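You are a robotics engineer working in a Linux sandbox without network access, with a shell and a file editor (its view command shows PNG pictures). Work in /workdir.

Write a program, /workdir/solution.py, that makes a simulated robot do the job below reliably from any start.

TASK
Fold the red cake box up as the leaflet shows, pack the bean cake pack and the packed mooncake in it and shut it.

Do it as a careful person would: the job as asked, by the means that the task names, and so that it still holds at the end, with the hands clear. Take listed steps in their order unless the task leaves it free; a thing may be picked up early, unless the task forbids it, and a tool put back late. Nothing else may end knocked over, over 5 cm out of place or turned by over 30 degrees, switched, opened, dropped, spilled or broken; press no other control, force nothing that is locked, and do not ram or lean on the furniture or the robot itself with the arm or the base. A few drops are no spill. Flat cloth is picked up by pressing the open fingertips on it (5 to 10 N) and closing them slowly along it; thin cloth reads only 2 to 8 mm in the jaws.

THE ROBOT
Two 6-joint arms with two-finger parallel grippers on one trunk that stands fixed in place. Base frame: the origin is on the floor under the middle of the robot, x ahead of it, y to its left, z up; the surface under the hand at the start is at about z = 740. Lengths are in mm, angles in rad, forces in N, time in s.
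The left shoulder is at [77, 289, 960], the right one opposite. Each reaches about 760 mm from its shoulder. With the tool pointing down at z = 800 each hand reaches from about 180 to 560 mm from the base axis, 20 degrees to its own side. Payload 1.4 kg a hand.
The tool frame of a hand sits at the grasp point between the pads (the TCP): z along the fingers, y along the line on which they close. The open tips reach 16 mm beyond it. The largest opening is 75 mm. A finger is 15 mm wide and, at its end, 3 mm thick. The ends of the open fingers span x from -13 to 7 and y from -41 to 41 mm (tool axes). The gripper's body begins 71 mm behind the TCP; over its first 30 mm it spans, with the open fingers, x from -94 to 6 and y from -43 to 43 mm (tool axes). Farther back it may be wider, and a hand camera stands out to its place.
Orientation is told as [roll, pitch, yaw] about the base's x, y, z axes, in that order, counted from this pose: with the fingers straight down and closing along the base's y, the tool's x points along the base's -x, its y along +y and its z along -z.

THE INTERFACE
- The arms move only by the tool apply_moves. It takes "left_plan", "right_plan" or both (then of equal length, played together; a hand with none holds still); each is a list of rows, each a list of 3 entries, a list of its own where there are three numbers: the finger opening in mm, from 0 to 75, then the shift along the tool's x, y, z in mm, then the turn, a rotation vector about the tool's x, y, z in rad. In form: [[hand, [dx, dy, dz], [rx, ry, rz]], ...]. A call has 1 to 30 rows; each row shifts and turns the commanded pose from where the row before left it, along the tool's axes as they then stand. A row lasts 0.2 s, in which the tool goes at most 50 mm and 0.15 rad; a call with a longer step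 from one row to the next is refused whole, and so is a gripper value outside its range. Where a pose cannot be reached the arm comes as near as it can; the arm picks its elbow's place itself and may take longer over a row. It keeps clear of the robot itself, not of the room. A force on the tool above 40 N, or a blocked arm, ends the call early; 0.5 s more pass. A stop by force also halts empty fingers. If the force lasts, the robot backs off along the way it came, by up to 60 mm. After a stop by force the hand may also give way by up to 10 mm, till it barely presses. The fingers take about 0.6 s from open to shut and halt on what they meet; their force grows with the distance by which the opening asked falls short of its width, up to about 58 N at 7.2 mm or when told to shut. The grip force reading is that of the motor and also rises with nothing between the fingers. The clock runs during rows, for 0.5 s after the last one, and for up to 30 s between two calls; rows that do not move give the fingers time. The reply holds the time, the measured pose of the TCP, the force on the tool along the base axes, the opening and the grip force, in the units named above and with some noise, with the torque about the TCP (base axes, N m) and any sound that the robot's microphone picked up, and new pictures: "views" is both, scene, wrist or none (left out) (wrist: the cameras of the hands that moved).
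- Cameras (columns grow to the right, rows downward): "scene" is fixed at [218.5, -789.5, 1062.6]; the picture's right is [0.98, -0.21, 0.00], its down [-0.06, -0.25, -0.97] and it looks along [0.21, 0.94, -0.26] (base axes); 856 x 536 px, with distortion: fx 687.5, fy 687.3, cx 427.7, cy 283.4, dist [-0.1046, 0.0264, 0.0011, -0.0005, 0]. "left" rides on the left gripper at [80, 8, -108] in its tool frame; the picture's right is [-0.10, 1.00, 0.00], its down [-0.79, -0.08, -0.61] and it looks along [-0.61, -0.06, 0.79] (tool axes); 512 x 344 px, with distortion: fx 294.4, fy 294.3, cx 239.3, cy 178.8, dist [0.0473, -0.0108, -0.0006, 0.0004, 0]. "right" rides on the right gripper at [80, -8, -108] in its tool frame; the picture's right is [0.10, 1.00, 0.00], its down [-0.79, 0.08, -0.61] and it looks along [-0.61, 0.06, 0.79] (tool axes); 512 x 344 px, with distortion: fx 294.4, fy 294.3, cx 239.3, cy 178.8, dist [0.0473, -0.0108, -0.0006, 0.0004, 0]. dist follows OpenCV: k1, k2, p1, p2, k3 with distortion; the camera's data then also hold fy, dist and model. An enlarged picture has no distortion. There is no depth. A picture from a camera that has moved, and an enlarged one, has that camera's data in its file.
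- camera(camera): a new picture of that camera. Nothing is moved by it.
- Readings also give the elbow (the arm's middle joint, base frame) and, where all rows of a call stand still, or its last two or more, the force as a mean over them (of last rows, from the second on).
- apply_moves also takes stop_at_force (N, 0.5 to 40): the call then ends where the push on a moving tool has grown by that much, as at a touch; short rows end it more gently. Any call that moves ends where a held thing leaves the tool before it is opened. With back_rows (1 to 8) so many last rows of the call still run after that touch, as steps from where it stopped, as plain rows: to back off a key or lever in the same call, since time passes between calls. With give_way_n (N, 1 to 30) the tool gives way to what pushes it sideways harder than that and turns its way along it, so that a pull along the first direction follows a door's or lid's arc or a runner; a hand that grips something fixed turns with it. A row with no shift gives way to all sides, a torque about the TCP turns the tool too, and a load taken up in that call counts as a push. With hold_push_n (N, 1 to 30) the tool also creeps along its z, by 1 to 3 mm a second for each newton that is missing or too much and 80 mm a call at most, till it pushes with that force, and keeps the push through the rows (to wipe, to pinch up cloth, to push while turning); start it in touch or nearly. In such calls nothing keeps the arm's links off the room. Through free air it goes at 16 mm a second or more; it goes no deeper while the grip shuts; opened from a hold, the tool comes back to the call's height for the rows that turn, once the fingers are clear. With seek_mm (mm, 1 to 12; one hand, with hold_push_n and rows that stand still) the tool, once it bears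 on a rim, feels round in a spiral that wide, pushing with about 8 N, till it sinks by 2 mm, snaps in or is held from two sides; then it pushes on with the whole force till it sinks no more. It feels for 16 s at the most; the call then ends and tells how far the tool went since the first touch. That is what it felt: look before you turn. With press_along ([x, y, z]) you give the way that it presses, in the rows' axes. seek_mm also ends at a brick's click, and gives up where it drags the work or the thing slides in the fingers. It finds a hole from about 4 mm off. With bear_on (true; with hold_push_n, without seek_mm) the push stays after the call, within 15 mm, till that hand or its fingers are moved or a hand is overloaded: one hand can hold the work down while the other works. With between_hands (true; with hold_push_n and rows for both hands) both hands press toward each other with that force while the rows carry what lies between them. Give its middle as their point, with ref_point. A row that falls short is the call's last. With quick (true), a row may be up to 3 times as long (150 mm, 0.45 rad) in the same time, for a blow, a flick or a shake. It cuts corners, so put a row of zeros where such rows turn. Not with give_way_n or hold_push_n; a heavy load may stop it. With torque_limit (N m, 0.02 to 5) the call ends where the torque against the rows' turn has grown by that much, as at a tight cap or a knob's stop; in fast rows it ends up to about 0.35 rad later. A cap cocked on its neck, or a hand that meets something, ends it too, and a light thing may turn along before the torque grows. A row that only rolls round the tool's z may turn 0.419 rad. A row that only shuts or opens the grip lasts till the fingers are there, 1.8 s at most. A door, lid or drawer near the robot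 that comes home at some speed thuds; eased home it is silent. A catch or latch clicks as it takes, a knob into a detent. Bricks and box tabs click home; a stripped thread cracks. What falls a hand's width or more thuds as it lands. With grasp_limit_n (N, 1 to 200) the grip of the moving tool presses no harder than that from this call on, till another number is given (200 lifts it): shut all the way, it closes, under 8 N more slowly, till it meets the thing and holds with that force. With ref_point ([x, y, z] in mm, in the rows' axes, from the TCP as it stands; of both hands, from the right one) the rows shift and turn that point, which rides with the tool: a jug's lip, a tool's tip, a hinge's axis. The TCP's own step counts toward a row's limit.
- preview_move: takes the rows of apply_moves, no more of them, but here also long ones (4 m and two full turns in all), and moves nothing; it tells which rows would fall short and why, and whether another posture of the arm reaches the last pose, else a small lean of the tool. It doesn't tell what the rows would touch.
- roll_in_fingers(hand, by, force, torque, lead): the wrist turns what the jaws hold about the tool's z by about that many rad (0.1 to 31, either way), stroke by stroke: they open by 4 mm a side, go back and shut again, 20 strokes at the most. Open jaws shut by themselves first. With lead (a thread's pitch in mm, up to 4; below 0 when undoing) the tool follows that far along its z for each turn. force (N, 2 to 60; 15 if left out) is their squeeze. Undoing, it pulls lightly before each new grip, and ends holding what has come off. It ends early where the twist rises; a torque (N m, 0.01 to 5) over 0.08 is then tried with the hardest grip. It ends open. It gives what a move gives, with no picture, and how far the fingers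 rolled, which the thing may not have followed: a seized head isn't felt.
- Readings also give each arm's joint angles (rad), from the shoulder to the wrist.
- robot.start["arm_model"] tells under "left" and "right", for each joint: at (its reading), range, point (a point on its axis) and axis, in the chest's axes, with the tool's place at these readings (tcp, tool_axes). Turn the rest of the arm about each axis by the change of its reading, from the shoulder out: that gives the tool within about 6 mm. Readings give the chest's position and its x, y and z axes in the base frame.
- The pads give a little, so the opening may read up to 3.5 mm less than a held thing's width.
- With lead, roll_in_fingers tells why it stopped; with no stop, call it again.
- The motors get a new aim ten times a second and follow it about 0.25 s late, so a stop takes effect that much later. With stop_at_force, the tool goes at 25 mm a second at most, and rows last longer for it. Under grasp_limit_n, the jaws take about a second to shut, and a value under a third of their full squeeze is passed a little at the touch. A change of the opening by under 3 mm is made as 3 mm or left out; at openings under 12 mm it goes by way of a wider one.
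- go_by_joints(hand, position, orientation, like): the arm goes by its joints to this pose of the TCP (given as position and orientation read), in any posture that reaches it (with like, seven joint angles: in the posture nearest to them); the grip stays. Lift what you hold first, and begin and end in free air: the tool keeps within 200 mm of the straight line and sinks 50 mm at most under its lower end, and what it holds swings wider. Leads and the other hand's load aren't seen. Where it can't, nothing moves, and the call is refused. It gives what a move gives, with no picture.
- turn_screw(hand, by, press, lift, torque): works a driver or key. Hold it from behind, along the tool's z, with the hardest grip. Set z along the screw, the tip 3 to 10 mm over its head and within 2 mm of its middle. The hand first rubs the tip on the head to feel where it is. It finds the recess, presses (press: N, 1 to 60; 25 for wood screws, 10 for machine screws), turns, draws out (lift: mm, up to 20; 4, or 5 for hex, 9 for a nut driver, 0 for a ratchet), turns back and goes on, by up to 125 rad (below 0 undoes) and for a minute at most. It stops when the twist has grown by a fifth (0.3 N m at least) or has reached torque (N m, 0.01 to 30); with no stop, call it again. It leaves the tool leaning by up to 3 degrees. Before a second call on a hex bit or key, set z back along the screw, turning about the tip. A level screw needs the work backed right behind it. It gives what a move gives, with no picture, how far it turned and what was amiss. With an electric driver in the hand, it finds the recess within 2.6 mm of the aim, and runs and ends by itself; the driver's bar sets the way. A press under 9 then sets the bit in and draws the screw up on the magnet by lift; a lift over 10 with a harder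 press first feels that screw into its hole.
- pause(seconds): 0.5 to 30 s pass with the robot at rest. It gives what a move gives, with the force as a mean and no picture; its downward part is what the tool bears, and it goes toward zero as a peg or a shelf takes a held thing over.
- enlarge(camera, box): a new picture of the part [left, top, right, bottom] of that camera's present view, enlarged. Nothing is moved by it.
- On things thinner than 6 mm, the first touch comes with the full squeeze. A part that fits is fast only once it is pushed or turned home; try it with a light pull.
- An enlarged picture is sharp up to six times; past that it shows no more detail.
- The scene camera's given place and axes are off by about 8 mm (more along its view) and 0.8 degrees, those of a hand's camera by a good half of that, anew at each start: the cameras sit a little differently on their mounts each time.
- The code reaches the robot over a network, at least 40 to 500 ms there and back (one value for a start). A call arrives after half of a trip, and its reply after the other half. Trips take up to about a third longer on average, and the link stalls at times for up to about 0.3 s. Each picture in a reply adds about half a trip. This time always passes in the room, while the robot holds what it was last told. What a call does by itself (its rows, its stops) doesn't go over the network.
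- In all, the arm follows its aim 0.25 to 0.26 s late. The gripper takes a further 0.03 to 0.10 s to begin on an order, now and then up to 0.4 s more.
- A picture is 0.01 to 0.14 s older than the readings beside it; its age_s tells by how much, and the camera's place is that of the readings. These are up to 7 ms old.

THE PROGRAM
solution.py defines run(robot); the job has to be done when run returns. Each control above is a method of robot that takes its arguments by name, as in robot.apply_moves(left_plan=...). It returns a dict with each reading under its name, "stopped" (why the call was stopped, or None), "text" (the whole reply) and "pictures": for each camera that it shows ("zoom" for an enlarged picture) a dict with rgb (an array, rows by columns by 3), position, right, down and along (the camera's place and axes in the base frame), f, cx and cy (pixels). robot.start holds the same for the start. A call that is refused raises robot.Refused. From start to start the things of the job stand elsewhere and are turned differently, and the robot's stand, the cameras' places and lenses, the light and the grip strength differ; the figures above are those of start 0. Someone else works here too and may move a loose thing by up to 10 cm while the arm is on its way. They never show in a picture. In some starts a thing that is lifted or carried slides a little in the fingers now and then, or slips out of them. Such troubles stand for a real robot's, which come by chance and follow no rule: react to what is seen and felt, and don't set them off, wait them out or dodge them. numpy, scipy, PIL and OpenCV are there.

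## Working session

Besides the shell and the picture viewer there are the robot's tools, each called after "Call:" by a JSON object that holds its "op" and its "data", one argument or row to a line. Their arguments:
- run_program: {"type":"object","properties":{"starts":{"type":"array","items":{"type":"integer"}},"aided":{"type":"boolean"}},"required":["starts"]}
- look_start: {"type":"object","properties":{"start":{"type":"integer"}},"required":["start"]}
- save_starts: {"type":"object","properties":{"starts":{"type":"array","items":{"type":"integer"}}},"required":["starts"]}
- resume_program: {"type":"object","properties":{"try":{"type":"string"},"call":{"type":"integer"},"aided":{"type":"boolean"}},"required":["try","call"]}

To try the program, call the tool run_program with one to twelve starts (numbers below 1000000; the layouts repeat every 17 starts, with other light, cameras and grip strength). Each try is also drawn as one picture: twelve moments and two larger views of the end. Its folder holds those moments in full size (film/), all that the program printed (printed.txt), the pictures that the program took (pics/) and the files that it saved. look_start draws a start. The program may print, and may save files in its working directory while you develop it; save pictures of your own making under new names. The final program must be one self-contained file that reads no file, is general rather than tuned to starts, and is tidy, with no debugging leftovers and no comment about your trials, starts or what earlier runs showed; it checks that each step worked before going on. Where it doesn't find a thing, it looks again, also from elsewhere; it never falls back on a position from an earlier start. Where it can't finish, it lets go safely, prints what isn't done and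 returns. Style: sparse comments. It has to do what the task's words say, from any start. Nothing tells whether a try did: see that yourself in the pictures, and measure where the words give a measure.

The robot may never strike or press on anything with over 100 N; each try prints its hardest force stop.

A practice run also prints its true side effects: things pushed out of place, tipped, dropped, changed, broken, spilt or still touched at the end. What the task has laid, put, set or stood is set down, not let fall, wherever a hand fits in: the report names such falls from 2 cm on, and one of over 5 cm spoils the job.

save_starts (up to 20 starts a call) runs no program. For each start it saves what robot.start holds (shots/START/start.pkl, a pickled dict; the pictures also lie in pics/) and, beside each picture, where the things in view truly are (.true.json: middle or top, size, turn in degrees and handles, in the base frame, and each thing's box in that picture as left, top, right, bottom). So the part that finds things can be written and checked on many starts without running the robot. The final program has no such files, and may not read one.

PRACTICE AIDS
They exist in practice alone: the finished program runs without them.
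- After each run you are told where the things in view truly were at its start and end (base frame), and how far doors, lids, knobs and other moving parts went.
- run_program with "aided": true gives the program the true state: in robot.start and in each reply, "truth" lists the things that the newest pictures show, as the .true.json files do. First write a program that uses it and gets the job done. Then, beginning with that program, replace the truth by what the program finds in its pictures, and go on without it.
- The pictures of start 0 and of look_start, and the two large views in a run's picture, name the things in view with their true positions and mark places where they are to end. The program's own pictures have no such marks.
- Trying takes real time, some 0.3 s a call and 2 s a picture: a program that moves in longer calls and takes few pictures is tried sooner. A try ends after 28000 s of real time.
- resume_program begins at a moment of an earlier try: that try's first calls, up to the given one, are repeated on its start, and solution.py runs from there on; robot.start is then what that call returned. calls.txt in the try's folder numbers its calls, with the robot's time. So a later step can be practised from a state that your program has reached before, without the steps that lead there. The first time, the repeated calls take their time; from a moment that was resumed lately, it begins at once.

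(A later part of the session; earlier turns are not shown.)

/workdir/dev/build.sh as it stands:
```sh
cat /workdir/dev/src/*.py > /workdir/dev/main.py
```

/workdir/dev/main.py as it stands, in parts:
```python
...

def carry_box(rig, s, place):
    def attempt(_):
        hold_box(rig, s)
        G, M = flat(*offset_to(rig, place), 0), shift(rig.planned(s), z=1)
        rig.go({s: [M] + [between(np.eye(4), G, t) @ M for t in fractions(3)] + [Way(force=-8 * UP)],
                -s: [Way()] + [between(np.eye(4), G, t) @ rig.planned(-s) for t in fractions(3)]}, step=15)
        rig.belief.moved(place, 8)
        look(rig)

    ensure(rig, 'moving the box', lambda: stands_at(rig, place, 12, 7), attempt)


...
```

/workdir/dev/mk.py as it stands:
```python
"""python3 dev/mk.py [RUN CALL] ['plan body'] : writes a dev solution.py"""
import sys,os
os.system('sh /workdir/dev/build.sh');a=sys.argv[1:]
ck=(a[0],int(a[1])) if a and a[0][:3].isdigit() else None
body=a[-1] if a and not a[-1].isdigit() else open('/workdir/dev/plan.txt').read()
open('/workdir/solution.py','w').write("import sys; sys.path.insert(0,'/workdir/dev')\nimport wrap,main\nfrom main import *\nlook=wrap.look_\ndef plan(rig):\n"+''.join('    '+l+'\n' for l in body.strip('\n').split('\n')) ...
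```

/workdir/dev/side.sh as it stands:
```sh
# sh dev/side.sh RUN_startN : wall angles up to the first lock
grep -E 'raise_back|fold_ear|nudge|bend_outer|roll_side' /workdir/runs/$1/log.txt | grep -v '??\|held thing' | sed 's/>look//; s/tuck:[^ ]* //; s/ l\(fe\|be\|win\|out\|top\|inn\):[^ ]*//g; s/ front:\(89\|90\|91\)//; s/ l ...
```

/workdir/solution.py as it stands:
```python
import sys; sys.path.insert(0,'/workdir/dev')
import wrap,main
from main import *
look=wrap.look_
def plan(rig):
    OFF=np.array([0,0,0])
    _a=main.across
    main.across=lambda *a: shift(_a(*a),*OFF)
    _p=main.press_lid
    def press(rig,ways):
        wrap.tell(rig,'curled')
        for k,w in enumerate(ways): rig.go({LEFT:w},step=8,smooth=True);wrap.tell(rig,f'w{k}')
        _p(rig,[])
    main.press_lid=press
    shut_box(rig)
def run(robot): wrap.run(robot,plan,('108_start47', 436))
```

Call:
{"op": "resume_program", "data": {
  "try": "108_start47",
  "call": 436,
  "aided": true
}}

```text
start 47: the program ran to its end; ended at 898 s after 24 calls; force stops 0; side effects: none; picture: runs/110_start47/film.png
truly, at the start (base frame, mm): red cake box middle [431.0, 265.0, 741.0], turned -81.0 degrees; bean cake pack middle [468.0, -48.0, 750.0], turned -32.0 degrees; red cake box inside top [435.0, 266.0, 743.0], turned -81.0 degrees; packed mooncake middle [363.0, -38.0, 751.0], turned -28.0 degrees; red cake box front wall middle [337.0, 250.0, 741.0], turned to 0.0 degrees (shut 90.0, open 0.0); yellow t-shirt middle [577.0, -406.0, 766.0], its own corners (two of the hem, then the upper outer ends) [[595.0, -414.0, 741.0], [561.0, -356.0, 741.0], [539.0, -319.0, 745.0], [643.0, -479.0, 741.0]], the middle of its top edge [576.0, -291.0, 741.0], 24% lying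 open; red cake box right front ear middle [356.0, 139.0, 741.0], turned to -0.0 degrees (shut 90.0, open 0.0); red cake box left front ear middle [320.0, 361.0, 741.0], turned to -0.0 degrees (shut 90.0, open 0.0); red cake box right outer wall middle [451.0, 144.0, 741.0], turned to 0.0 degrees (shut 90.0, open 0.0); red cake box left outer wall middle [411.0, 386.0, 741.0], turned to 0.0 degrees (shut 90.0, open 0.0); red cake box right wall top middle [457.0, 107.0, 741.0], turned to 0.0 degrees (shut 90.0, open 0.0); red cake box left wall top middle [405.0, 423.0, 741.0], turned to 0.0 degrees (shut 90.0, open 0.0); red cake box back wall middle [525.0, 281.0, 741.0], turned to -0.0 degrees (shut 90.0, open 0.0); red cake box right inner wall middle [463.0, 71.0, 741.0], turned to 0.0 degrees (shut 90.0, open 0.0); red cake box right back ear middle [542.0, 169.0, 741.0], turned to 0.0 degrees (shut 90.0, open 0.0); red cake box left inner wall middle [399.0, 459.0, 741.0], turned to 0.0 degrees (shut 90.0, open 0.0)
truly, at the end (base frame, mm): red cake box right wall top middle [393.0, -28.0, 809.0], turned to 92.8 degrees (shut 90.0, open 0.0); red cake box left wall top middle [397.0, 142.0, 809.0], turned to 93.5 degrees (shut 90.0, open 0.0); red cake box right outer wall middle [393.0, -31.0, 776.0], turned to 89.6 degrees (shut 90.0, open 0.0); red cake box right lid wing middle [394.0, -20.0, 782.0], turned to 89.1 degrees (shut 90.0, open 0.0); red cake box left outer wall middle [397.0, 146.0, 776.0], turned to 89.6 degrees (shut 90.0, open 0.0); red cake box left lid wing middle [397.0, 135.0, 782.0], turned to 89.1 degrees (shut 90.0, open 0.0); red cake box right inner wall middle [393.0, -24.0, 776.0], turned to 86.6 degrees (shut 90.0, open 0.0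); red cake box left inner wall middle [396.0, 139.0, 776.0], turned to 85.9 degrees (shut 90.0, open 0.0); red cake box lid middle [395.0, 57.0, 807.0], turned to 91.1 degrees (shut 90.0, open 0.0); red cake box front wall middle [333.0, 59.0, 775.0], turned to 89.2 degrees (shut 90.0, open 0.0); red cake box tuck flap middle [336.0, 59.0, 774.0], turned to 88.5 degrees (shut 90.0, open 0.0); red cake box back wall middle [456.0, 56.0, 776.0], turned to 91.1 degrees (shut 90.0, open 0.0); yellow t-shirt middle [577.0, -406.0, 766.0], its own corners (two of the hem, then the upper outer ends) [[595.0, -414.0, 741.0], [561.0, -356.0, 741.0], [539.0, -319.0, 745.0], [643.0, -479.0, 741.0]], the middle of its top edge [576.0, -291.0, 741.0], 24% lying open
truly, parts that move: red cake box front wall turns from 90 (shut) to 0 (open) degrees: 0 at the start, 0 to 90.1 on the way, 89.2 at the end; red cake box right front ear turns from 90 (shut) to 0 (open) degrees: -0 at the start, -0 to -0 on the way, -0 at the end; red cake box left front ear turns from 90 (shut) to 0 (open) degrees: -0 at the start, -0 to -0 on the way, -0 at the end; red cake box right outer wall turns from 90 (shut) to 0 (open) degrees: 0 at the start, 0 to 89.6 on the way, 89.6 at the end; red cake box left outer wall turns from 90 (shut) to 0 (open) degrees: 0 at the start, 0 to 89.6 on the way, 89.6 at the end; red cake box right wall top turns from 90 (shut) to 0 (open) degrees: 0 at the start, 0 to 92.8 on the way, 92.8 at the end; red cake box left wall top turns from 90 (shut) to 0 (open) degrees: 0 at the start, 0 to 93.5 on the way, 93.5 at the end; red cake box back wall turns from 90 (shut) to 0 (open) degrees: -0 at the start, -0 to 91.1 on the way, 91.1 at the end
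calls 460 t 898.1 real 61
```

```bash
cd /workdir; cat > dev/cl.sh <<'E'
sed -E 's/ (lfe|lbe|rfe|rbe|lout|rout|ltop|rtop|linn|rinn|front|back):[-0-9~?()]+//g; s/ [lr]win:[0-9]+//g' runs/$1/log.txt | cut -c1-170; cat runs/$1/printed.txt
E
sh dev/cl.sh 110_start47; python3 dev/mk.py 108_start47 436 "$(sed 's/DU/-12/;s/DZ/-9/' dev/exp_close.txt)"
```

```text
439 close_lid>curl_tuck>glance l  185/233 [397  64  -0] d[2 7 1] lid:4(0) tuck:64(86) 0s
441 curled [394.0, 57.0, 741.0] -91.0 0 tuck:138 lid:19 l[ 16.  20. 147.] w[ 16.  20. 142.] F[-2.1  1.1 -4.6] o30.5
443 w0 [394.0, 57.0, 741.0] -91.0 0 tuck:140 lid:30 l[  2.  20. 136.] w[  4.  21. 133.] F[-1.4  2.7 -4.9] o30.5
445 w1 [394.0, 57.0, 741.0] -91.0 0 tuck:140 lid:41 l[ -8.  21. 124.] w[ -5.  21. 121.] F[-0.8  1.6 -4.1] o30.6
447 w2 [394.0, 57.0, 741.0] -91.0 0 tuck:137 lid:57 l[-20.  22. 101.] w[-16.  21. 101.] F[-0.4  2.4 -3. ] o35.8
449 w3 [394.0, 57.0, 741.0] -91.0 0 tuck:136 lid:68 l[-25.  22.  87.] w[-21.  21.  87.] F[ 0.3  0.  -5.3] o36.2
451 w4 [395.0, 57.0, 741.0] -91.0 0 tuck:131 lid:78 l[-30.  22.  74.] w[-23.  20.  78.] F[ 1.3 -0.6 -4.5] o39.7
453 w5 [395.0, 57.0, 741.0] -91.0 0 tuck:111 lid:76 l[-33.  23.  81.] w[-30.  20.  84.] F[ 2.9 -0.8 -3.1] o50.1
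455 w6 [395.0, 57.0, 741.0] -91.0 0 lid:78 tuck:100 l[-39.  23.  85.] w[-44.  20.  89.] F[ 1.2 -2.1 -1.1] o75.0
460 close_lid>press_lid>look lr  785/957 [393  64   0] d[-2  7  1] lid:86(91) tuck:89~2~2 5s
calls 460 t 898.1 real 61
```

Call:
{"op": "resume_program", "data": {
  "try": "108_start47",
  "call": 436,
  "aided": true
}}

```text
start 47: the program ran to its end; ended at 897 s after 24 calls; force stops 0; side effects: none; picture: runs/111_start47/film.png
truly, at the start (base frame, mm): red cake box middle [431.0, 265.0, 741.0], turned -81.0 degrees; bean cake pack middle [468.0, -48.0, 750.0], turned -32.0 degrees; red cake box inside top [435.0, 266.0, 743.0], turned -81.0 degrees; packed mooncake middle [363.0, -38.0, 751.0], turned -28.0 degrees; red cake box front wall middle [337.0, 250.0, 741.0], turned to 0.0 degrees (shut 90.0, open 0.0); yellow t-shirt middle [577.0, -406.0, 766.0], its own corners (two of the hem, then the upper outer ends) [[595.0, -414.0, 741.0], [561.0, -356.0, 741.0], [539.0, -319.0, 745.0], [643.0, -479.0, 741.0]], the middle of its top edge [576.0, -291.0, 741.0], 24% lying open; red cake box right front ear middle [356.0, 139.0, 741.0], turned to -0.0 degrees (shut 90.0, open 0.0); red cake box left front ear middle [320.0, 361.0, 741.0], turned to -0.0 degrees (shut 90.0, open 0.0); red cake box right outer wall middle [451.0, 144.0, 741.0], turned to 0.0 degrees (shut 90.0, open 0.0); red cake box left outer wall middle [411.0, 386.0, 741.0], turned to 0.0 degrees (shut 90.0, open 0.0); red cake box right wall top middle [457.0, 107.0, 741.0], turned to 0.0 degrees (shut 90.0, open 0.0); red cake box left wall top middle [405.0, 423.0, 741.0], turned to 0.0 degrees (shut 90.0, open 0.0); red cake box back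 wall middle [525.0, 281.0, 741.0], turned to -0.0 degrees (shut 90.0, open 0.0); red cake box right inner wall middle [463.0, 71.0, 741.0], turned to 0.0 degrees (shut 90.0, open 0.0); red cake box right back ear middle [542.0, 169.0, 741.0], turned to 0.0 degrees (shut 90.0, open 0.0); red cake box left inner wall middle [399.0, 459.0, 741.0], turned to 0.0 degrees (shut 90.0, open 0.0)
truly, at the end (base frame, mm): red cake box right wall top middle [385.0, -28.0, 809.0], turned to 92.8 degrees (shut 90.0, open 0.0); red cake box left wall top middle [382.0, 142.0, 809.0], turned to 93.4 degrees (shut 90.0, open 0.0); red cake box right outer wall middle [385.0, -31.0, 776.0], turned to 89.6 degrees (shut 90.0, open 0.0); red cake box right lid wing middle [385.0, -20.0, 782.0], turned to 89.1 degrees (shut 90.0, open 0.0); red cake box right inner wall middle [385.0, -24.0, 776.0], turned to 86.6 degrees (shut 90.0, open 0.0); red cake box left outer wall middle [382.0, 146.0, 776.0], turned to 89.6 degrees (shut 90.0, open 0.0); red cake box left lid wing middle [383.0, 134.0, 782.0], turned to 89.1 degrees (shut 90.0, open 0.0); red cake box left inner wall middle [382.0, 138.0, 776.0], turned to 86.0 degrees (shut 90.0, open 0.0); red cake box lid middle [384.0, 57.0, 807.0], turned to 91.1 degrees (shut 90.0, open 0.0); red cake box front wall middle [321.0, 56.0, 775.0], turned to 89.3 degrees (shut 90.0, open 0.0); red cake box tuck flap middle [324.0, 56.0, 774.0], turned to 88.5 degrees (shut 90.0, open 0.0); red cake box back wall middle [444.0, 58.0, 776.0], turned to 91.1 degrees (shut 90.0, open 0.0); yellow t-shirt middle [577.0, -406.0, 766.0], its own corners (two of the hem, then the upper outer ends) [[595.0, -414.0, 741.0], [561.0, -356.0, 741.0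], [539.0, -319.0, 745.0], [643.0, -479.0, 741.0]], the middle of its top edge [576.0, -291.0, 741.0], 24% lying open
truly, parts that move: red cake box front wall turns from 90 (shut) to 0 (open) degrees: 0 at the start, 0 to 90.1 on the way, 89.3 at the end; red cake box right front ear turns from 90 (shut) to 0 (open) degrees: -0 at the start, -0 to -0 on the way, -0 at the end; red cake box left front ear turns from 90 (shut) to 0 (open) degrees: -0 at the start, -0 to -0 on the way, -0 at the end; red cake box right outer wall turns from 90 (shut) to 0 (open) degrees: 0 at the start, 0 to 89.6 on the way, 89.6 at the end; red cake box left outer wall turns from 90 (shut) to 0 (open) degrees: 0 at the start, 0 to 89.6 on the way, 89.6 at the end; red cake box right wall top turns from 90 (shut) to 0 (open) degrees: 0 at the start, 0 to 92.8 on the way, 92.8 at the end; red cake box left wall top turns from 90 (shut) to 0 (open) degrees: 0 at the start, 0 to 93.5 on the way, 93.4 at the end; red cake box back wall turns from 90 (shut) to 0 (open) degrees: -0 at the start, -0 to 91.1 on the way, 91.1 at the end
calls 460 t 896.5 real 55
```

```bash
cd /workdir; sh dev/cl.sh 111_start47; python3 dev/mk.py 108_start47 436 "$(sed 's/DU/6/;s/DZ/5/' dev/exp_close.txt)"
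```

```text
439 close_lid>curl_tuck>glance l  176/247 [400  65   1] d[5 8 2] lid:5(0) tuck:64(86) 0s
441 curled [392.0, 57.0, 741.0] -91.0 0 tuck:143 lid:22 l[  8.  21. 139.] w[  4.  20. 133.] F[ 0.1 -0.5 -3. ] o29.2
443 w0 [392.0, 57.0, 741.0] -91.0 0 tuck:144 lid:33 l[ -4.  20. 129.] w[ -8.  21. 124.] F[-1.8  2.6 -4.9] o30.0
445 w1 [392.0, 57.0, 741.0] -91.0 0 tuck:144 lid:44 l[-14.  21. 117.] w[-17.  21. 112.] F[-1.8  2.8 -4.2] o30.0
447 w2 [392.0, 57.0, 741.0] -91.0 0 tuck:139 lid:64 l[-29.  22.  93.] w[-28.  21.  92.] F[-1.9  1.2 -2.8] o33.6
449 w3 [393.0, 57.0, 741.0] -91.0 0 tuck:134 lid:76 l[-34.  23.  77.] w[-33.  21.  78.] F[-0.3  0.  -5.9] o37.1
451 w4 [393.0, 57.0, 741.0] -91.0 0 tuck:128 lid:82 l[-36.  23.  69.] w[-35.  20.  69.] F[-0.2 -0.2 -4.9] o40.5
453 w5 [392.0, 57.0, 741.0] -91.0 0 lid:82 tuck:109 l[-41.  23.  73.] w[-42.  20.  75.] F[ 2.  -1.  -3.4] o49.6
455 w6 [383.0, 57.0, 741.0] -89.0 0 lid:85 tuck:94 l[-49.  22.  77.] w[-56.  20.  80.] F[ 1.  -2.2 -1.6] o75.0
460 close_lid>press_lid>look lr  746/901 [382  63   2] d[-1  6  1] lid:85(91) tuck:90~2~2 5s
calls 460 t 896.5 real 55
```

Call:
{"op": "resume_program", "data": {
  "try": "108_start47",
  "call": 436,
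  "aided": true
}}

```text
start 47: the program ran to its end; ended at 897 s after 24 calls; force stops 0; side effects: none; picture: runs/112_start47/film.png
truly, at the start (base frame, mm): red cake box middle [431.0, 265.0, 741.0], turned -81.0 degrees; bean cake pack middle [468.0, -48.0, 750.0], turned -32.0 degrees; red cake box inside top [435.0, 266.0, 743.0], turned -81.0 degrees; packed mooncake middle [363.0, -38.0, 751.0], turned -28.0 degrees; red cake box front wall middle [337.0, 250.0, 741.0], turned to 0.0 degrees (shut 90.0, open 0.0); yellow t-shirt middle [577.0, -406.0, 766.0], its own corners (two of the hem, then the upper outer ends) [[595.0, -414.0, 741.0], [561.0, -356.0, 741.0], [539.0, -319.0, 745.0], [643.0, -479.0, 741.0]], the middle of its top edge [576.0, -291.0, 741.0], 24% lying open; red cake box right front ear middle [356.0, 139.0, 741.0], turned to -0.0 degrees (shut 90.0, open 0.0); red cake box left front ear middle [320.0, 361.0, 741.0], turned to -0.0 degrees (shut 90.0, open 0.0); red cake box right outer wall middle [451.0, 144.0, 741.0], turned to 0.0 degrees (shut 90.0, open 0.0); red cake box left outer wall middle [411.0, 386.0, 741.0], turned to 0.0 degrees (shut 90.0, open 0.0); red cake box right wall top middle [457.0, 107.0, 741.0], turned to 0.0 degrees (shut 90.0, open 0.0); red cake box left wall top middle [405.0, 423.0, 741.0], turned to 0.0 degrees (shut 90.0, open 0.0); red cake box back wall middle [525.0, 281.0, 741.0], turned to -0.0 degrees (shut 90.0, open 0.0); red cake box right inner wall middle [463.0, 71.0, 741.0], turned to 0.0 degrees (shut 90.0, open 0.0); red cake box right back ear middle [542.0, 169.0, 741.0], turned to 0.0 degrees (shut 90.0, open 0.0); red cake box left inner wall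 middle [399.0, 459.0, 741.0], turned to 0.0 degrees (shut 90.0, open 0.0)
truly, at the end (base frame, mm): red cake box right wall top middle [396.0, -28.0, 809.0], turned to 92.8 degrees (shut 90.0, open 0.0); red cake box left wall top middle [402.0, 142.0, 809.0], turned to 93.4 degrees (shut 90.0, open 0.0); red cake box right outer wall middle [396.0, -32.0, 776.0], turned to 89.6 degrees (shut 90.0, open 0.0); red cake box right lid wing middle [397.0, -20.0, 782.0], turned to 89.1 degrees (shut 90.0, open 0.0); red cake box left outer wall middle [402.0, 145.0, 776.0], turned to 89.6 degrees (shut 90.0, open 0.0); red cake box left lid wing middle [402.0, 134.0, 782.0], turned to 89.1 degrees (shut 90.0, open 0.0); red cake box right inner wall middle [396.0, -24.0, 776.0], turned to 86.6 degrees (shut 90.0, open 0.0); red cake box left inner wall middle [402.0, 138.0, 776.0], turned to 85.9 degrees (shut 90.0, open 0.0); red cake box lid middle [399.0, 57.0, 807.0], turned to 91.1 degrees (shut 90.0, open 0.0); red cake box front wall middle [337.0, 59.0, 775.0], turned to 89.2 degrees (shut 90.0, open 0.0); red cake box tuck flap middle [340.0, 59.0, 774.0], turned to 88.6 degrees (shut 90.0, open 0.0); red cake box back wall middle [460.0, 55.0, 776.0], turned to 91.1 degrees (shut 90.0, open 0.0); yellow t-shirt middle [577.0, -406.0, 766.0], its own corners (two of the hem, then the upper outer ends) [[595.0, -414.0, 741.0], [561.0, -356.0, 741.0], [539.0, -319.0, 745.0], [643.0, -479.0, 741.0]], the middle of its top edge [576.0, -291.0, 741.0], 24% lying open
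truly, parts that move: red cake box front wall turns from 90 (shut) to 0 (open) degrees: 0 at the start, 0 to 90.1 on the way, 89.2 at the end; red cake box right front ear turns from 90 (shut) to 0 (open) degrees: -0 at the start, -0 to -0 on the way, -0 at the end; red cake box left front ear turns from 90 (shut) to 0 (open) degrees: -0 at the start, -0 to -0 on the way, -0 at the end; red cake box right outer wall turns from 90 (shut) to 0 (open) degrees: 0 at the start, 0 to 89.6 on the way, 89.6 at the end; red cake box left outer wall turns from 90 (shut) to 0 (open) degrees: 0 at the start, 0 to 89.6 on the way, 89.6 at the end; red cake box right wall top turns from 90 (shut) to 0 (open) degrees: 0 at the start, 0 to 92.8 on the way, 92.8 at the end; red cake box left wall top turns from 90 (shut) to 0 (open) degrees: 0 at the start, 0 to 93.5 on the way, 93.4 at the end; red cake box back wall turns from 90 (shut) to 0 (open) degrees: -0 at the start, -0 to 91.1 on the way, 91.1 at the end
calls 460 t 897.1 real 54
```

```bash
cd /workdir; sh dev/cl.sh 112_start47
```

```text
439 close_lid>curl_tuck>glance l  178/224 [398  64  -0] d[3 7 1] lid:4(0) tuck:64(86) 0s
441 curled [394.0, 57.0, 741.0] -91.0 0 tuck:138 lid:15 l[ 20.  22. 150.] w[ 22.  20. 147.] F[-1.6  0.9 -3.8] o30.3
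443 w0 [394.0, 57.0, 741.0] -91.0 0 tuck:140 lid:27 l[  6.  21. 139.] w[ 10.  21. 138.] F[-2.2  2.4 -5.7] o30.5
445 w1 [394.0, 57.0, 741.0] -91.0 0 tuck:142 lid:37 l[ -5.  22. 127.] w[  1.  21. 126.] F[-0.7  1.9 -3.4] o30.5
447 w2 [395.0, 57.0, 741.0] -91.0 0 tuck:141 lid:53 l[-16.  22. 105.] w[-10.  21. 106.] F[-0.3  1.2 -3.7] o33.8
449 w3 [395.0, 57.0, 741.0] -91.0 0 tuck:138 lid:63 l[-20.  23.  92.] w[-15.  21.  92.] F[ 1.2  1.5 -6.1] o37.3
451 w4 [397.0, 57.0, 741.0] -92.0 0 tuck:133 lid:73 l[-24.  23.  79.] w[-17.  20.  83.] F[ 1.1 -0.2 -4.7] o40.7
453 w5 [398.0, 57.0, 741.0] -92.0 0 tuck:122 lid:69 l[-25.  24.  88.] w[-24.  20.  89.] F[ 3.6 -1.8 -3.8] o47.7
455 w6 [399.0, 57.0, 741.0] -92.0 0 lid:72 tuck:103 l[-32.  23.  91.] w[-38.  20.  94.] F[-0.8 -0.8 -1.4] o74.8
460 close_lid>press_lid>look lr  794/979 [397  64  -1] d[-2  7  1] lid:86(91) tuck:89~2~2 5s
calls 460 t 897.1 real 54
```

```bash
cd /workdir
for n in 47 49 50 51 52 55 59 61; do echo "== $n: $(grep -E '>look|  !!' runs/108_start$n/log.txt | grep -v reopen | awk '{print ($2=="!!")?"!!"$3:$2}' | sed 's/>look//; s/.*hold_box.*/H/; s/.*let_go.*/L/; s/.*>shove/shove/; s/carry_box/C/' | uniq -c | awk '{printf "%s%s ", $2, ($1>1?"x"$1:"")}')"; done
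```

```text
== 47: prepare shovex2 bend_wing bend_back shove bend_front shove raise_front raise_back H hold>C fold_earx2 bend_side bend_outer set_walls>nudge_back !!lock_sidex2 lock_side Hx2 clear_wing>flatten_wing fold_earx2 bend_side !!lock_sidex2 lock_side C L pack_cakesx2 H fold_wing Hx2 fold_wing L fold_tuck crease_tuck close_lid>press_lid 
== 49: prepare bend_wing bend_back shove bend_front shove bend_front shove drag_blank shove bend_front shove raise_front shovex2 raise_front raise_back H hold>C fold_earx2 bend_side bend_outer set_walls>nudge_back set_walls>tilt_front !!lock_sidex2 lock_side Hx2 clear_wing>flatten_wing fold_earx2 bend_side !!lock_sidex2 lock_side C L pack_cakesx2 H fold_wing Hx2 fold_wing L fold_tuck crease_tuck close_lid>press_lid 
== 50: prepare>set_aside prepare shove bend_wing bend_back shove !!bend_front shove raise_front shove raise_front shove raise_back H hold>C fold_earx4 bend_side bend_outer set_walls>nudge_back set_walls>tilt_front !!lock_sidex2 lock_side Hx2 clear_wing>flatten_wing fold_earx2 bend_side !!lock_side lock_side C L pack_cakesx2 H fold_wingx2 Hx2 fold_wing L fold_tuck crease_tuck H fold_wingx5 L close_lid>press_lid 
== 51: prepare shove bend_wing bend_back shove bend_front raise_front shove raise_back H hold>C fold_earx2 bend_side bend_outer set_walls>nudge_back !!lock_sidex2 lock_side Hx2 clear_wing>flatten_wing fold_earx2 bend_side !!lock_sidex2 lock_side C L pack_cakesx2 H fold_wing Hx2 fold_wingx2 L fold_tuck crease_tuck close_lid>press_lid 
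== 52: prepare shovex2 bend_wing bend_back shove bend_front shove raise_frontx2 raise_back H hold>C fold_earx3 bend_side bend_outer set_walls>nudge_back !!lock_sidex2 lock_side Hx2 clear_wing>flatten_wing fold_earx2 bend_side !!lock_side lock_side C L pack_cakesx2 H fold_wingx2 Hx2 fold_wing L fold_tuck close_lid>press_lid 
== 55: prepare shovex2 prepare>drag_blank shovex2 bend_wing bend_back shove bend_front shove bend_front shove raise_front shove raise_front shove raise_back H hold>C fold_earx2 bend_side bend_outer set_walls>nudge_back set_walls>tilt_front !!lock_side lock_side Hx2 clear_wing>flatten_wing fold_earx3 bend_side !!lock_sidex2 lock_side C L pack_cakesx2 H fold_wing Hx2 fold_wing L fold_tuck crease_tuckx2 close_lid>press_lid 
== 59: prepare shovex2 bend_wing bend_back shovex2 bend_front raise_front shove raise_back H hold>C fold_earx3 bend_side bend_outer set_walls>nudge_back set_walls>tilt_front !!lock_sidex2 lock_side Hx2 clear_wing>flatten_wing fold_earx2 bend_side !!lock_sidex2 lock_side C L pack_cakes pack_cakes>pack pack_cakes H fold_wing Hx2 fold_wing L fold_tuck crease_tuck close_lid>press_lid 
== 61: prepare shove bend_wing bend_back shove bend_front shove raise_front raise_back H hold>C fold_earx3 bend_side bend_outer set_walls>nudge_back !!lock_sidex2 lock_side Hx2 clear_wing>flatten_wing fold_earx3 bend_side !!lock_sidex2 lock_side C L pack_cakesx2 H fold_wing Hx2 fold_wingx5 L fold_tuck !!crease_tuck>curl_tuck crease_tuck close_lid>press_lid 
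```

```bash
cd /workdir; for n in 47 49 50 51 52 55 59 61; do echo "== $n"; grep -E 'bend_outer>look|nudge_back>look|tilt_front>look|lock_side' runs/108_start$n/log.txt | sed -E 's/ (lfe|lbe|rfe|rbe|lwin|rwin|lid|tuck):[-0-9~?()]+//g; s/\[[- 0-9]*\] d\[[- 0-9]*\]//' | cut -c1-150; done
```

```text
== 47
226 bend_outer>look lr  403/488  front:89 back:71 rout:42 rinn:30~3(23) 2s
232 set_walls>nudge_back>look lr  392/461  front:89 back:86 rout:41 rinn:30~3(23) 1s
239    !! lock_side None stopped in row 6 (right hand): the held thing left the tool; the commanded pose is now the measured one []
243    !! lock_side click, click None []
254 lock_side>look lr  343/400  front:89 back:88 rout:90 rtop:92 rinn:87 0s
304    !! lock_side None stopped in row 6 (left hand): the held thing left the tool; the commanded pose is now the measured one []
308    !! lock_side click, click None []
319 lock_side>look lr  308/388  front:90 back:89 lout:90 ltop:92 linn:87 rout:90 rtop:92 rinn:87 0s
== 49
278 bend_outer>look lr  361/440  front:90 back:72 rout:42 rinn:26~3(8) 2s
284 set_walls>nudge_back>look lr  357/433  front:90 back:88 rout:42? rinn:25~3(8) 1s
288 set_walls>tilt_front>look lr  382/459  front:88 back:88 rout:42? rinn:25~2(8) 0s
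295    !! lock_side None stopped in row 6 (right hand): the held thing left the tool; the commanded pose is now the measured one []
299    !! lock_side click, click None []
310 lock_side>look lr  350/402  front:88 back:88 rout:90 rtop:92 rinn:87 0s
360    !! lock_side None stopped in row 6 (left hand): the held thing left the tool; the commanded pose is now the measured one []
364    !! lock_side click, click None []
375 lock_side>look lr  257/340  front:90 back:89 lout:90 ltop:92 linn:87 rout:90 rtop:92 rinn:87 0s
== 50
276 bend_outer>look lr  231/318  front:91 back:73 rout:44 rinn:23~3(18) 3s
282 set_walls>nudge_back>look lr  243/333  front:91 back:88 rout:44? rinn:22~3(18) 3s
286 set_walls>tilt_front>look lr  255/343  front:88 back:88 rout:44? rinn:22~3(18) 2s
293    !! lock_side None stopped in row 6 (right hand): the held thing left the tool; the commanded pose is now the measured one []
297    !! lock_side click, click None []
308 lock_side>look lr  212/278  front:88 back:87 rout:90 rtop:92(87) rinn:87(92) 0s
361    !! lock_side click, click None []
371 lock_side>look lr  223/339  front:90 back:89 lout:90 ltop:92 linn:87 rout:90 rtop:92(87) rinn:87(92) 2s
== 51
204 bend_outer>look lr  310/414  front:90 back:78 rout:43 rinn:29~3(18) 8s
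210 set_walls>nudge_back>look lr  309/415  front:90 back:90 rout:42? rinn:28~3(18) 4s
217    !! lock_side None stopped in row 6 (right hand): the held thing left the tool; the commanded pose is now the measured one []
221    !! lock_side click, click None []
232 lock_side>look lr  304/378  front:90 back:89 rout:90 rtop:92 rinn:87 0s
282    !! lock_side None stopped in row 6 (left hand): the held thing left the tool; the commanded pose is now the measured one []
286    !! lock_side click, click None []
297 lock_side>look lr  284/406  front:90 back:89 lout:90 ltop:92 linn:87 rout:90 rtop:92 rinn:87 2s
== 52
225 bend_outer>look lr  385/466  front:90 back:71 rout:42 rinn:25~3(10) 2s
231 set_walls>nudge_back>look lr  381/458  front:90 back:88 rout:42? rtop:3~3? rinn:24~3(10) 1s
238    !! lock_side None stopped in row 6 (right hand): the held thing left the tool; the commanded pose is now the measured one []
242    !! lock_side click, click None []
253 lock_side>look lr  366/418  front:90 back:88 rout:90 rtop:92(85) rinn:87(94) 0s
303    !! lock_side click, click stopped in row 6 (left hand): the held thing left the tool; the commanded pose is now the measured one []
318 lock_side>look lr  401/516  front:90 back:89 lout:90 ltop:92 linn:87 rout:90 rtop:92(85) rinn:87(94) 0s
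== 55
287 bend_outer>look lr  357/473  front:90 back:70 rout:42 rinn:26~3(11) 6s
293 set_walls>nudge_back>look lr  361/464  front:90 back:88 rout:42? rinn:26~3(11) 4s
297 set_walls>tilt_front>look lr  365/454  front:88 back:88 rout:42? rinn:26~3(11) 0s
307    !! lock_side click, click None []
317 lock_side>look lr  332/407  front:88 back:87 rout:90 rtop:92 rinn:87 0s
370    !! lock_side None stopped in row 6 (left hand): the held thing left the tool; the commanded pose is now the measured one []
374    !! lock_side click, click None []
385 lock_side>look lr  277/403  front:90 back:89 lout:90 ltop:92 linn:87 rout:90 rtop:92 rinn:87 2s
== 59
239 bend_outer>look lr  293/375  front:91 back:76 rout:45? rinn:26~3(21) 3s
245 set_walls>nudge_back>look lr  311/405  front:91 back:89 rout:45 rinn:26~3(21) 1s
249 set_walls>tilt_front>look lr  310/408  front:87 back:89 rout:45 rinn:26~3(21) 0s
256    !! lock_side None stopped in row 6 (right hand): the held thing left the tool; the commanded pose is now the measured one []
260    !! lock_side click, click None []
271 lock_side>look lr  254/344  front:88 back:89 rout:90 rtop:92 rinn:87 2s
321    !! lock_side None stopped in row 6 (left hand): the held thing left the tool; the commanded pose is now the measured one []
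325    !! lock_side click, click None []
336 lock_side>look lr  243/363  front:90 back:89 lout:90 ltop:92 linn:87 rout:90 rtop:92 rinn:87 2s
== 61
223 bend_outer>look lr  212/313  front:90 back:69 rout:44 rinn:23~3(20) 9s
229 set_walls>nudge_back>look lr  229/350  front:90 back:89 rout:44? rinn:23~3(20) 8s
236    !! lock_side None stopped in row 6 (right hand): the held thing left the tool; the commanded pose is now the measured one []
240    !! lock_side click, click None []
251 lock_side>look lr  195/284  front:89 back:89 rout:90 rtop:92 rinn:87 4s
305    !! lock_side None stopped in row 6 (left hand): the held thing left the tool; the commanded pose is now the measured one []
309    !! lock_side click, click None []
320 lock_side>look lr  245/341  front:90 back:89 lout:90 ltop:92(88) linn:87(91) rout:90 rtop:92 rinn:87 0s
```

```bash
cd /workdir; for n in 49 55 50; do echo "== $n"; awk '/bend_back>look/{f=1} /raise_back/{exit} f' runs/108_start$n/log.txt | sed -E 's/ (lbe|rbe|lwin|rwin|lid|tuck):[-0-9~?()]+//g; s/stopped in row//; s/\(the readings.*//' | cut -c1-170; done; echo; grep -B3 -A3 '!! ' runs/108_start55/log.txt | head -12 | cut -c1-170
```

```text
== 49
112 bend_back>look lr  524/575 [327  90 -12] d[-1 -9 -1] back:22? 3s
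118 drag_blank>shove>look lr  487/530 [367 101  -2] d[-1 -9 -1] back:20? 0s
128 bend_front>look lr  449/510 [375  91 -13] d[-0 -8 -1] front:12 back:17? 6s
133 drag_blank>shove>look lr  445/491 [373  99  -1] d[-1 -9 -1] front:13 back:18? 3s
143 bend_front>look lr  432/499 [378  93 -13] d[ -1 -10  -1] front:16(13) back:16? 7s
145    !! drag_blank>shove None  4 (right hand): the force on the tool passed its limit at 40 N 
158 drag_blank>look lr  407/499 [377  94 -13] d[-2 -9 -1] front:16 back:16? 2s
163 drag_blank>shove>look lr  413/461 [374 100  -2] d[-3 -9 -1] front:15 back:16? 2s
173 bend_front>look lr  437/503 [381  79 -12] d[ -3 -11  -1] front:18 back:16? 7s
178 drag_blank>shove>look lr  389/455 [375 101   1] d[-3 -9 -1] front:18 back:16? 2s
192 raise_front>look lr  431/488 [405 100 -14] d[ -4 -11  -1] front:61 back:23? 7s
198 drag_blank>shove>look lr  375/418 [390 102  -5] d[ -3 -10  -0] front:61 back:20? 0s
203 drag_blank>shove>look lr  364/403 [379 101  -3] d[-4 -9 -1] front:60 back:19? 0s
219 raise_front>look lr  440/504 [383 100  -4] d[ -3 -11  -1] tilt2 front:90 back:17? lfe:-36 rfe:-38(-34) 5s
== 55
153 bend_back>look lr  508/560 [323 126  -5] d[-10  -0  -1] back:21? 8s
158 drag_blank>shove>look lr  484/548 [364 135  -1] d[-12   1  -1] back:19? 2s
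168 bend_front>look lr  453/531 [361 146 -12] d[-10  -1  -0] front:16 back:16? 9s
173 drag_blank>shove>look lr  454/520 [366 136   1] d[-13   1  -1] front:17 back:17? 2s
183 bend_front>look lr  450/530 [359 152 -11] d[-11  -1  -1] front:22 back:16? 7s
188 drag_blank>shove>look lr  422/493 [366 136   0] d[-12   1  -1] front:23 back:16? 2s
201 raise_front>look lr  441/494 [395 132 -17] d[-13   0  -1] front:56 back:22? 18s
206 drag_blank>shove>look lr  370/433 [383 135  -3] d[-13  -0  -1] front:56 back:19? 2s
223 raise_front>look lr  440/526 [385 135  -5] d[-13   0  -1] front:89 back:20? lfe:-39 rfe:-38 9s
228 drag_blank>shove>look lr  471/564 [376 135  -2] d[-14  -0  -1] front:89 back:19? lfe:-39 rfe:-38 2s
== 50
140 bend_back>look lr  495/538 [299 126 -10] d[-14  -6  -2] back:20? 4s
146 drag_blank>shove>look lr  456/504 [365 132  -2] d[-15  -7  -2] back:17? 2s
152    !! bend_front None  18 (right hand): the arm was blocked; the commanded pose is now the measured one []
165 look lr  359/429 [368 116 -10] d[-15  -8  -2] T2 front:16~2(22) back:16? 4s
170 drag_blank>shove>look lr  345/425 [368 133  -1] d[-14  -8  -3] front:20 back:16? 3s
183 raise_front>look lr  368/432 [398 130 -17] d[-15  -9  -2] front:55 back:16? 24s
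188 drag_blank>shove>look lr  334/392 [380 134  -3] d[-17  -8  -2] front:56 back:16? 2s
205 raise_front>look lr  391/463 [384 133  -6] d[-17  -9  -2] front:89 back:17? lfe:-38 rfe:-38 13s
210 drag_blank>shove>look lr  399/474 [376 135  -2] d[-16  -8  -2] front:89 back:17? lfe:-39 rfe:-38 2s

57 set_aside>handy>locate pack ['0.85', '0.85'] [ 420. -246.    0.] box[ -27. -394.  -19.] d[-24.   6.] 0 
61 prepare>look lr  557/573 [322 134  18] d[-14   2  -1] 0s
66 drag_blank>shove>look lr  574/590 [319 131  13] d[-13   1  -0] 0s
68    !! prepare>drag_blank>shove None stopped in row 3 (left hand): the force on the tool passed its limit at 40 N (the readings are from after the stop); the commanded 
81 prepare>drag_blank>look lr  573/587 [320 132  13] d[-12   2  -0] 0s
86 drag_blank>shove>look lr  572/588 [317 131   7] d[-12   2  -1] 0s
91 drag_blank>shove>look lr  574/591 [316 132   4] d[-12   2   0] 0s
--
290    w set_walls>nudge_back front:91 lfe:-36 rinn:11 back:89 rfe:94 lbe:-14 rtop:12 lwin:24 red [421, 116, 742]y-89t0 bean[366, -330, 750]y1t0 pack[443, -252, 751]y0t0
293 set_walls>nudge_back>look lr  361/464 [408 119   1] d[-13   3  -0] front:90 back:88 lfe:-35 lbe:-18(-14) lwin:25 rfe:95 rbe:93(90) rout:42? rinn:26~3(11) 4s
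297 set_walls>tilt_front>look lr  365/454 [408 119   0] d[-13   3  -1] front:88 back:88 lfe:-35 lbe:-18(-14) lwin:25 rfe:95 rbe:93(90) rout:42? rinn:26~3(11) 0s
307    !! lock_side click, click None []
```

```bash
cd /workdir; for n in 49 55 50; do echo "== $n"; grep -E "bend_front" runs/108_start$n/moves.txt | grep -v look | cut -c1-200; done
```

```text
== 49
119 bend_front r[-101.  -38.   48.] w[-98. -35.  51.] F[2.  2.8 0.1] o0.0 l[153. 171.   8.] w[151. 170.   6.] F[-1.  -1.3  0.3] o0.0
120 bend_front>press_on r[-100.  -36.    8.] w[-98. -35.   5.] F[  0.7   0.4 -10.2] o0.0 l[158.  68.   5.] w[151.  58.   6.] F[-2.5 -3.3  0.9] o0.0
121 bend_front>press_on r[-100.  -38.    7.] w[-98. -35.   8.] F[  0.2  -2.1 -10.2] o0.0
122 bend_front l[ -8.  67. 186.] w[-12.  58. 196.] F[-4.4 -2.6  2.1] o0.0
123 bend_front l[124.  58.  97.] w[127.  58.  95.] F[ 4.4  0.3 -1. ] o0.0
124 bend_front r[-97. -37.  68.] w[-98. -35.  70.] F[ 0.5 -0.2  2.6] o0.0 l[151. 170.   6.] w[152. 170.   6.] F[ 2.   1.2 -1. ] o0.0
125 bend_front l[ 91. 200. 129.] w[ 91. 200. 130.] F[-1.5  0.   0.7] o0.0
134 bend_front r[-101.  -36.   50.] w[-98. -34.  51.] F[ 0.2  2.  -0.8] o0.0 l[150. 171.   8.] w[151. 170.   6.] F[ 0.7  0.9 -2. ] o0.0
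135 bend_front>press_on r[-100.  -36.    7.] w[-98. -35.   5.] F[-0.6 -0.2 -7.3] o0.0 l[158.  67.   6.] w[151.  58.   6.] F[-1.6 -2.8  0.2] o0.0
136 bend_front>press_on r[-101.  -36.    7.] w[-98. -35.   7.] F[  0.4  -2.4 -11.5] o0.0
137 bend_front l[-18.  69. 189.] w[-23.  58. 199.] F[-3.3 -4.2  1.9] o0.0
138 bend_front l[126.  59.  92.] w[129.  58.  92.] F[ 3.4 -0.5 -1.1] o0.0
139 bend_front r[-97. -38.  69.] w[-98. -35.  70.] F[1.3 0.5 0.7] o0.0 l[151. 169.   7.] w[152. 170.   6.] F[ 3.   2.3 -1.8] o0.0
140 bend_front l[ 90. 201. 128.] w[ 91. 200. 130.] F[-0.6 -1.3  2.2] o0.0
164 bend_front r[-99. -38.  48.] w[-98. -34.  51.] F[ 1.5  2.2 -0.2] o0.0 l[150. 172.   7.] w[151. 170.   6.] F[ 0.  -0.4 -1.2] o0.0
165 bend_front>press_on r[-96. -34.   7.] w[-98. -35.   5.] F[-0.3 -0.9 -7.7] o0.0 l[159.  69.   6.] w[151.  58.   6.] F[-3.4 -3.   1.4] o0.0
166 bend_front>press_on r[-98. -35.   6.] w[-98. -35.   7.] F[ -2.1  -2.  -10.1] o0.0
167 bend_front l[-26.  71. 190.] w[-34.  58. 202.] F[-5.2 -2.7  0.8] o0.0
168 bend_front l[130.  59.  91.] w[131.  58.  90.] F[ 0.9 -0.7 -1.2] o0.0
169 bend_front r[-95. -38.  69.] w[-98. -35.  70.] F[-1.1  0.3  1.9] o0.0 l[152. 170.   7.] w[152. 170.   6.] F[ 3.7  3.2 -1. ] o0.0
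170 bend_front l[ 89. 200. 129.] w[ 91. 200. 130.] F[1.2 0.  0.4] o0.0
== 55
159 bend_front r[-97. -37.  50.] w[-97. -34.  50.] F[-0.2  1.8 -1.7] o0.0 l[153. 171.   7.] w[152. 170.   6.] F[-0.1 -0.  -1. ] o0.0
160 bend_front>press_on r[-101.  -35.    7.] w[-98. -35.   5.] F[ 1.8  1.3 -8.8] o0.0 l[158.  69.   4.] w[151.  58.   6.] F[-3.6 -3.9  2.4] o0.0
161 bend_front>press_on r[-103.  -37.    6.] w[-98. -35.   7.] F[ -0.2  -0.3 -10.9] o0.0
162 bend_front l[ -7.  70. 184.] w[-11.  58. 196.] F[-4.6 -4.9  0.9] o0.0
163 bend_front l[127.  59.  94.] w[128.  58.  94.] F[ 2.4 -0.6 -1.4] o0.0
164 bend_front r[-95. -37.  69.] w[-98. -35.  70.] F[-1.  -1.7  1.9] o0.0 l[151. 169.   7.] w[151. 170.   7.] F[ 3.1  2.4 -0.9] o0.0
165 bend_front l[ 91. 199. 129.] w[ 90. 199. 130.] F[-4.5 -2.6  1.5] o0.0
174 bend_front r[-95. -35.  51.] w[-97. -34.  50.] F[ 0.2  1.2 -0.4] o0.0 l[153. 171.   9.] w[152. 170.   6.] F[ 1.1 -0.1 -1.3] o0.0
175 bend_front>press_on r[-101.  -37.    6.] w[-98. -35.   5.] F[ 0.9  2.3 -7.7] o0.0 l[154.  63.   5.] w[152.  58.   6.] F[-2.6 -2.9  1.5] o0.0
176 bend_front>press_on r[-103.  -37.    6.] w[-98. -35.   6.] F[  0.1  -0.  -13.3] o0.0
177 bend_front l[-18.  71. 188.] w[-21.  58. 199.] F[-4.7 -3.9  2.5] o0.0
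178 bend_front l[128.  57.  92.] w[130.  58.  91.] F[ 2.8  0.8 -0.6] o0.0
179 bend_front r[-98. -38.  69.] w[-98. -35.  70.] F[0.4 1.1 0.9] o0.0 l[152. 170.   9.] w[152. 170.   7.] F[-1.  -0.4  0.2] o0.0
180 bend_front l[ 88. 199. 130.] w[ 90. 199. 130.] F[-0.6 -0.9  0.8] o0.0
== 50
147 bend_front r[-96. -36.  49.] w[-95. -33.  50.] F[ 1.7  4.1 -0.8] o0.0 l[151. 171.   7.] w[152. 170.   6.] F[ 0.8  0.7 -1.9] o0.0
148 bend_front>press_on r[-102.  -34.    7.] w[-98. -35.   5.] F[ 0.5 -0.2 -9.5] o0.0 l[159.  68.   5.] w[152.  58.   6.] F[-2.6 -2.5  1.4] o0.0
149 bend_front>press_on r[-107.  -34.    6.] w[-98. -35.   7.] F[ -1.2  -2.6 -11.5] o0.0
150 bend_front l[ -3.  71. 184.] w[ -8.  58. 196.] F[-3.4 -4.2  1.4] o0.0
151 bend_front l[127.  57.  91.] w[130.  58.  91.] F[ 4.5  0.3 -0.9] o0.0
152 bend_front r[-99. -39.  68.] w[-99. -39.  67.] F[ 0.7  0.  -1.4] o0.0 l[152. 172.   6.] w[152. 171.   6.] F[-0.8 -0.5  0.9] o0.0
```

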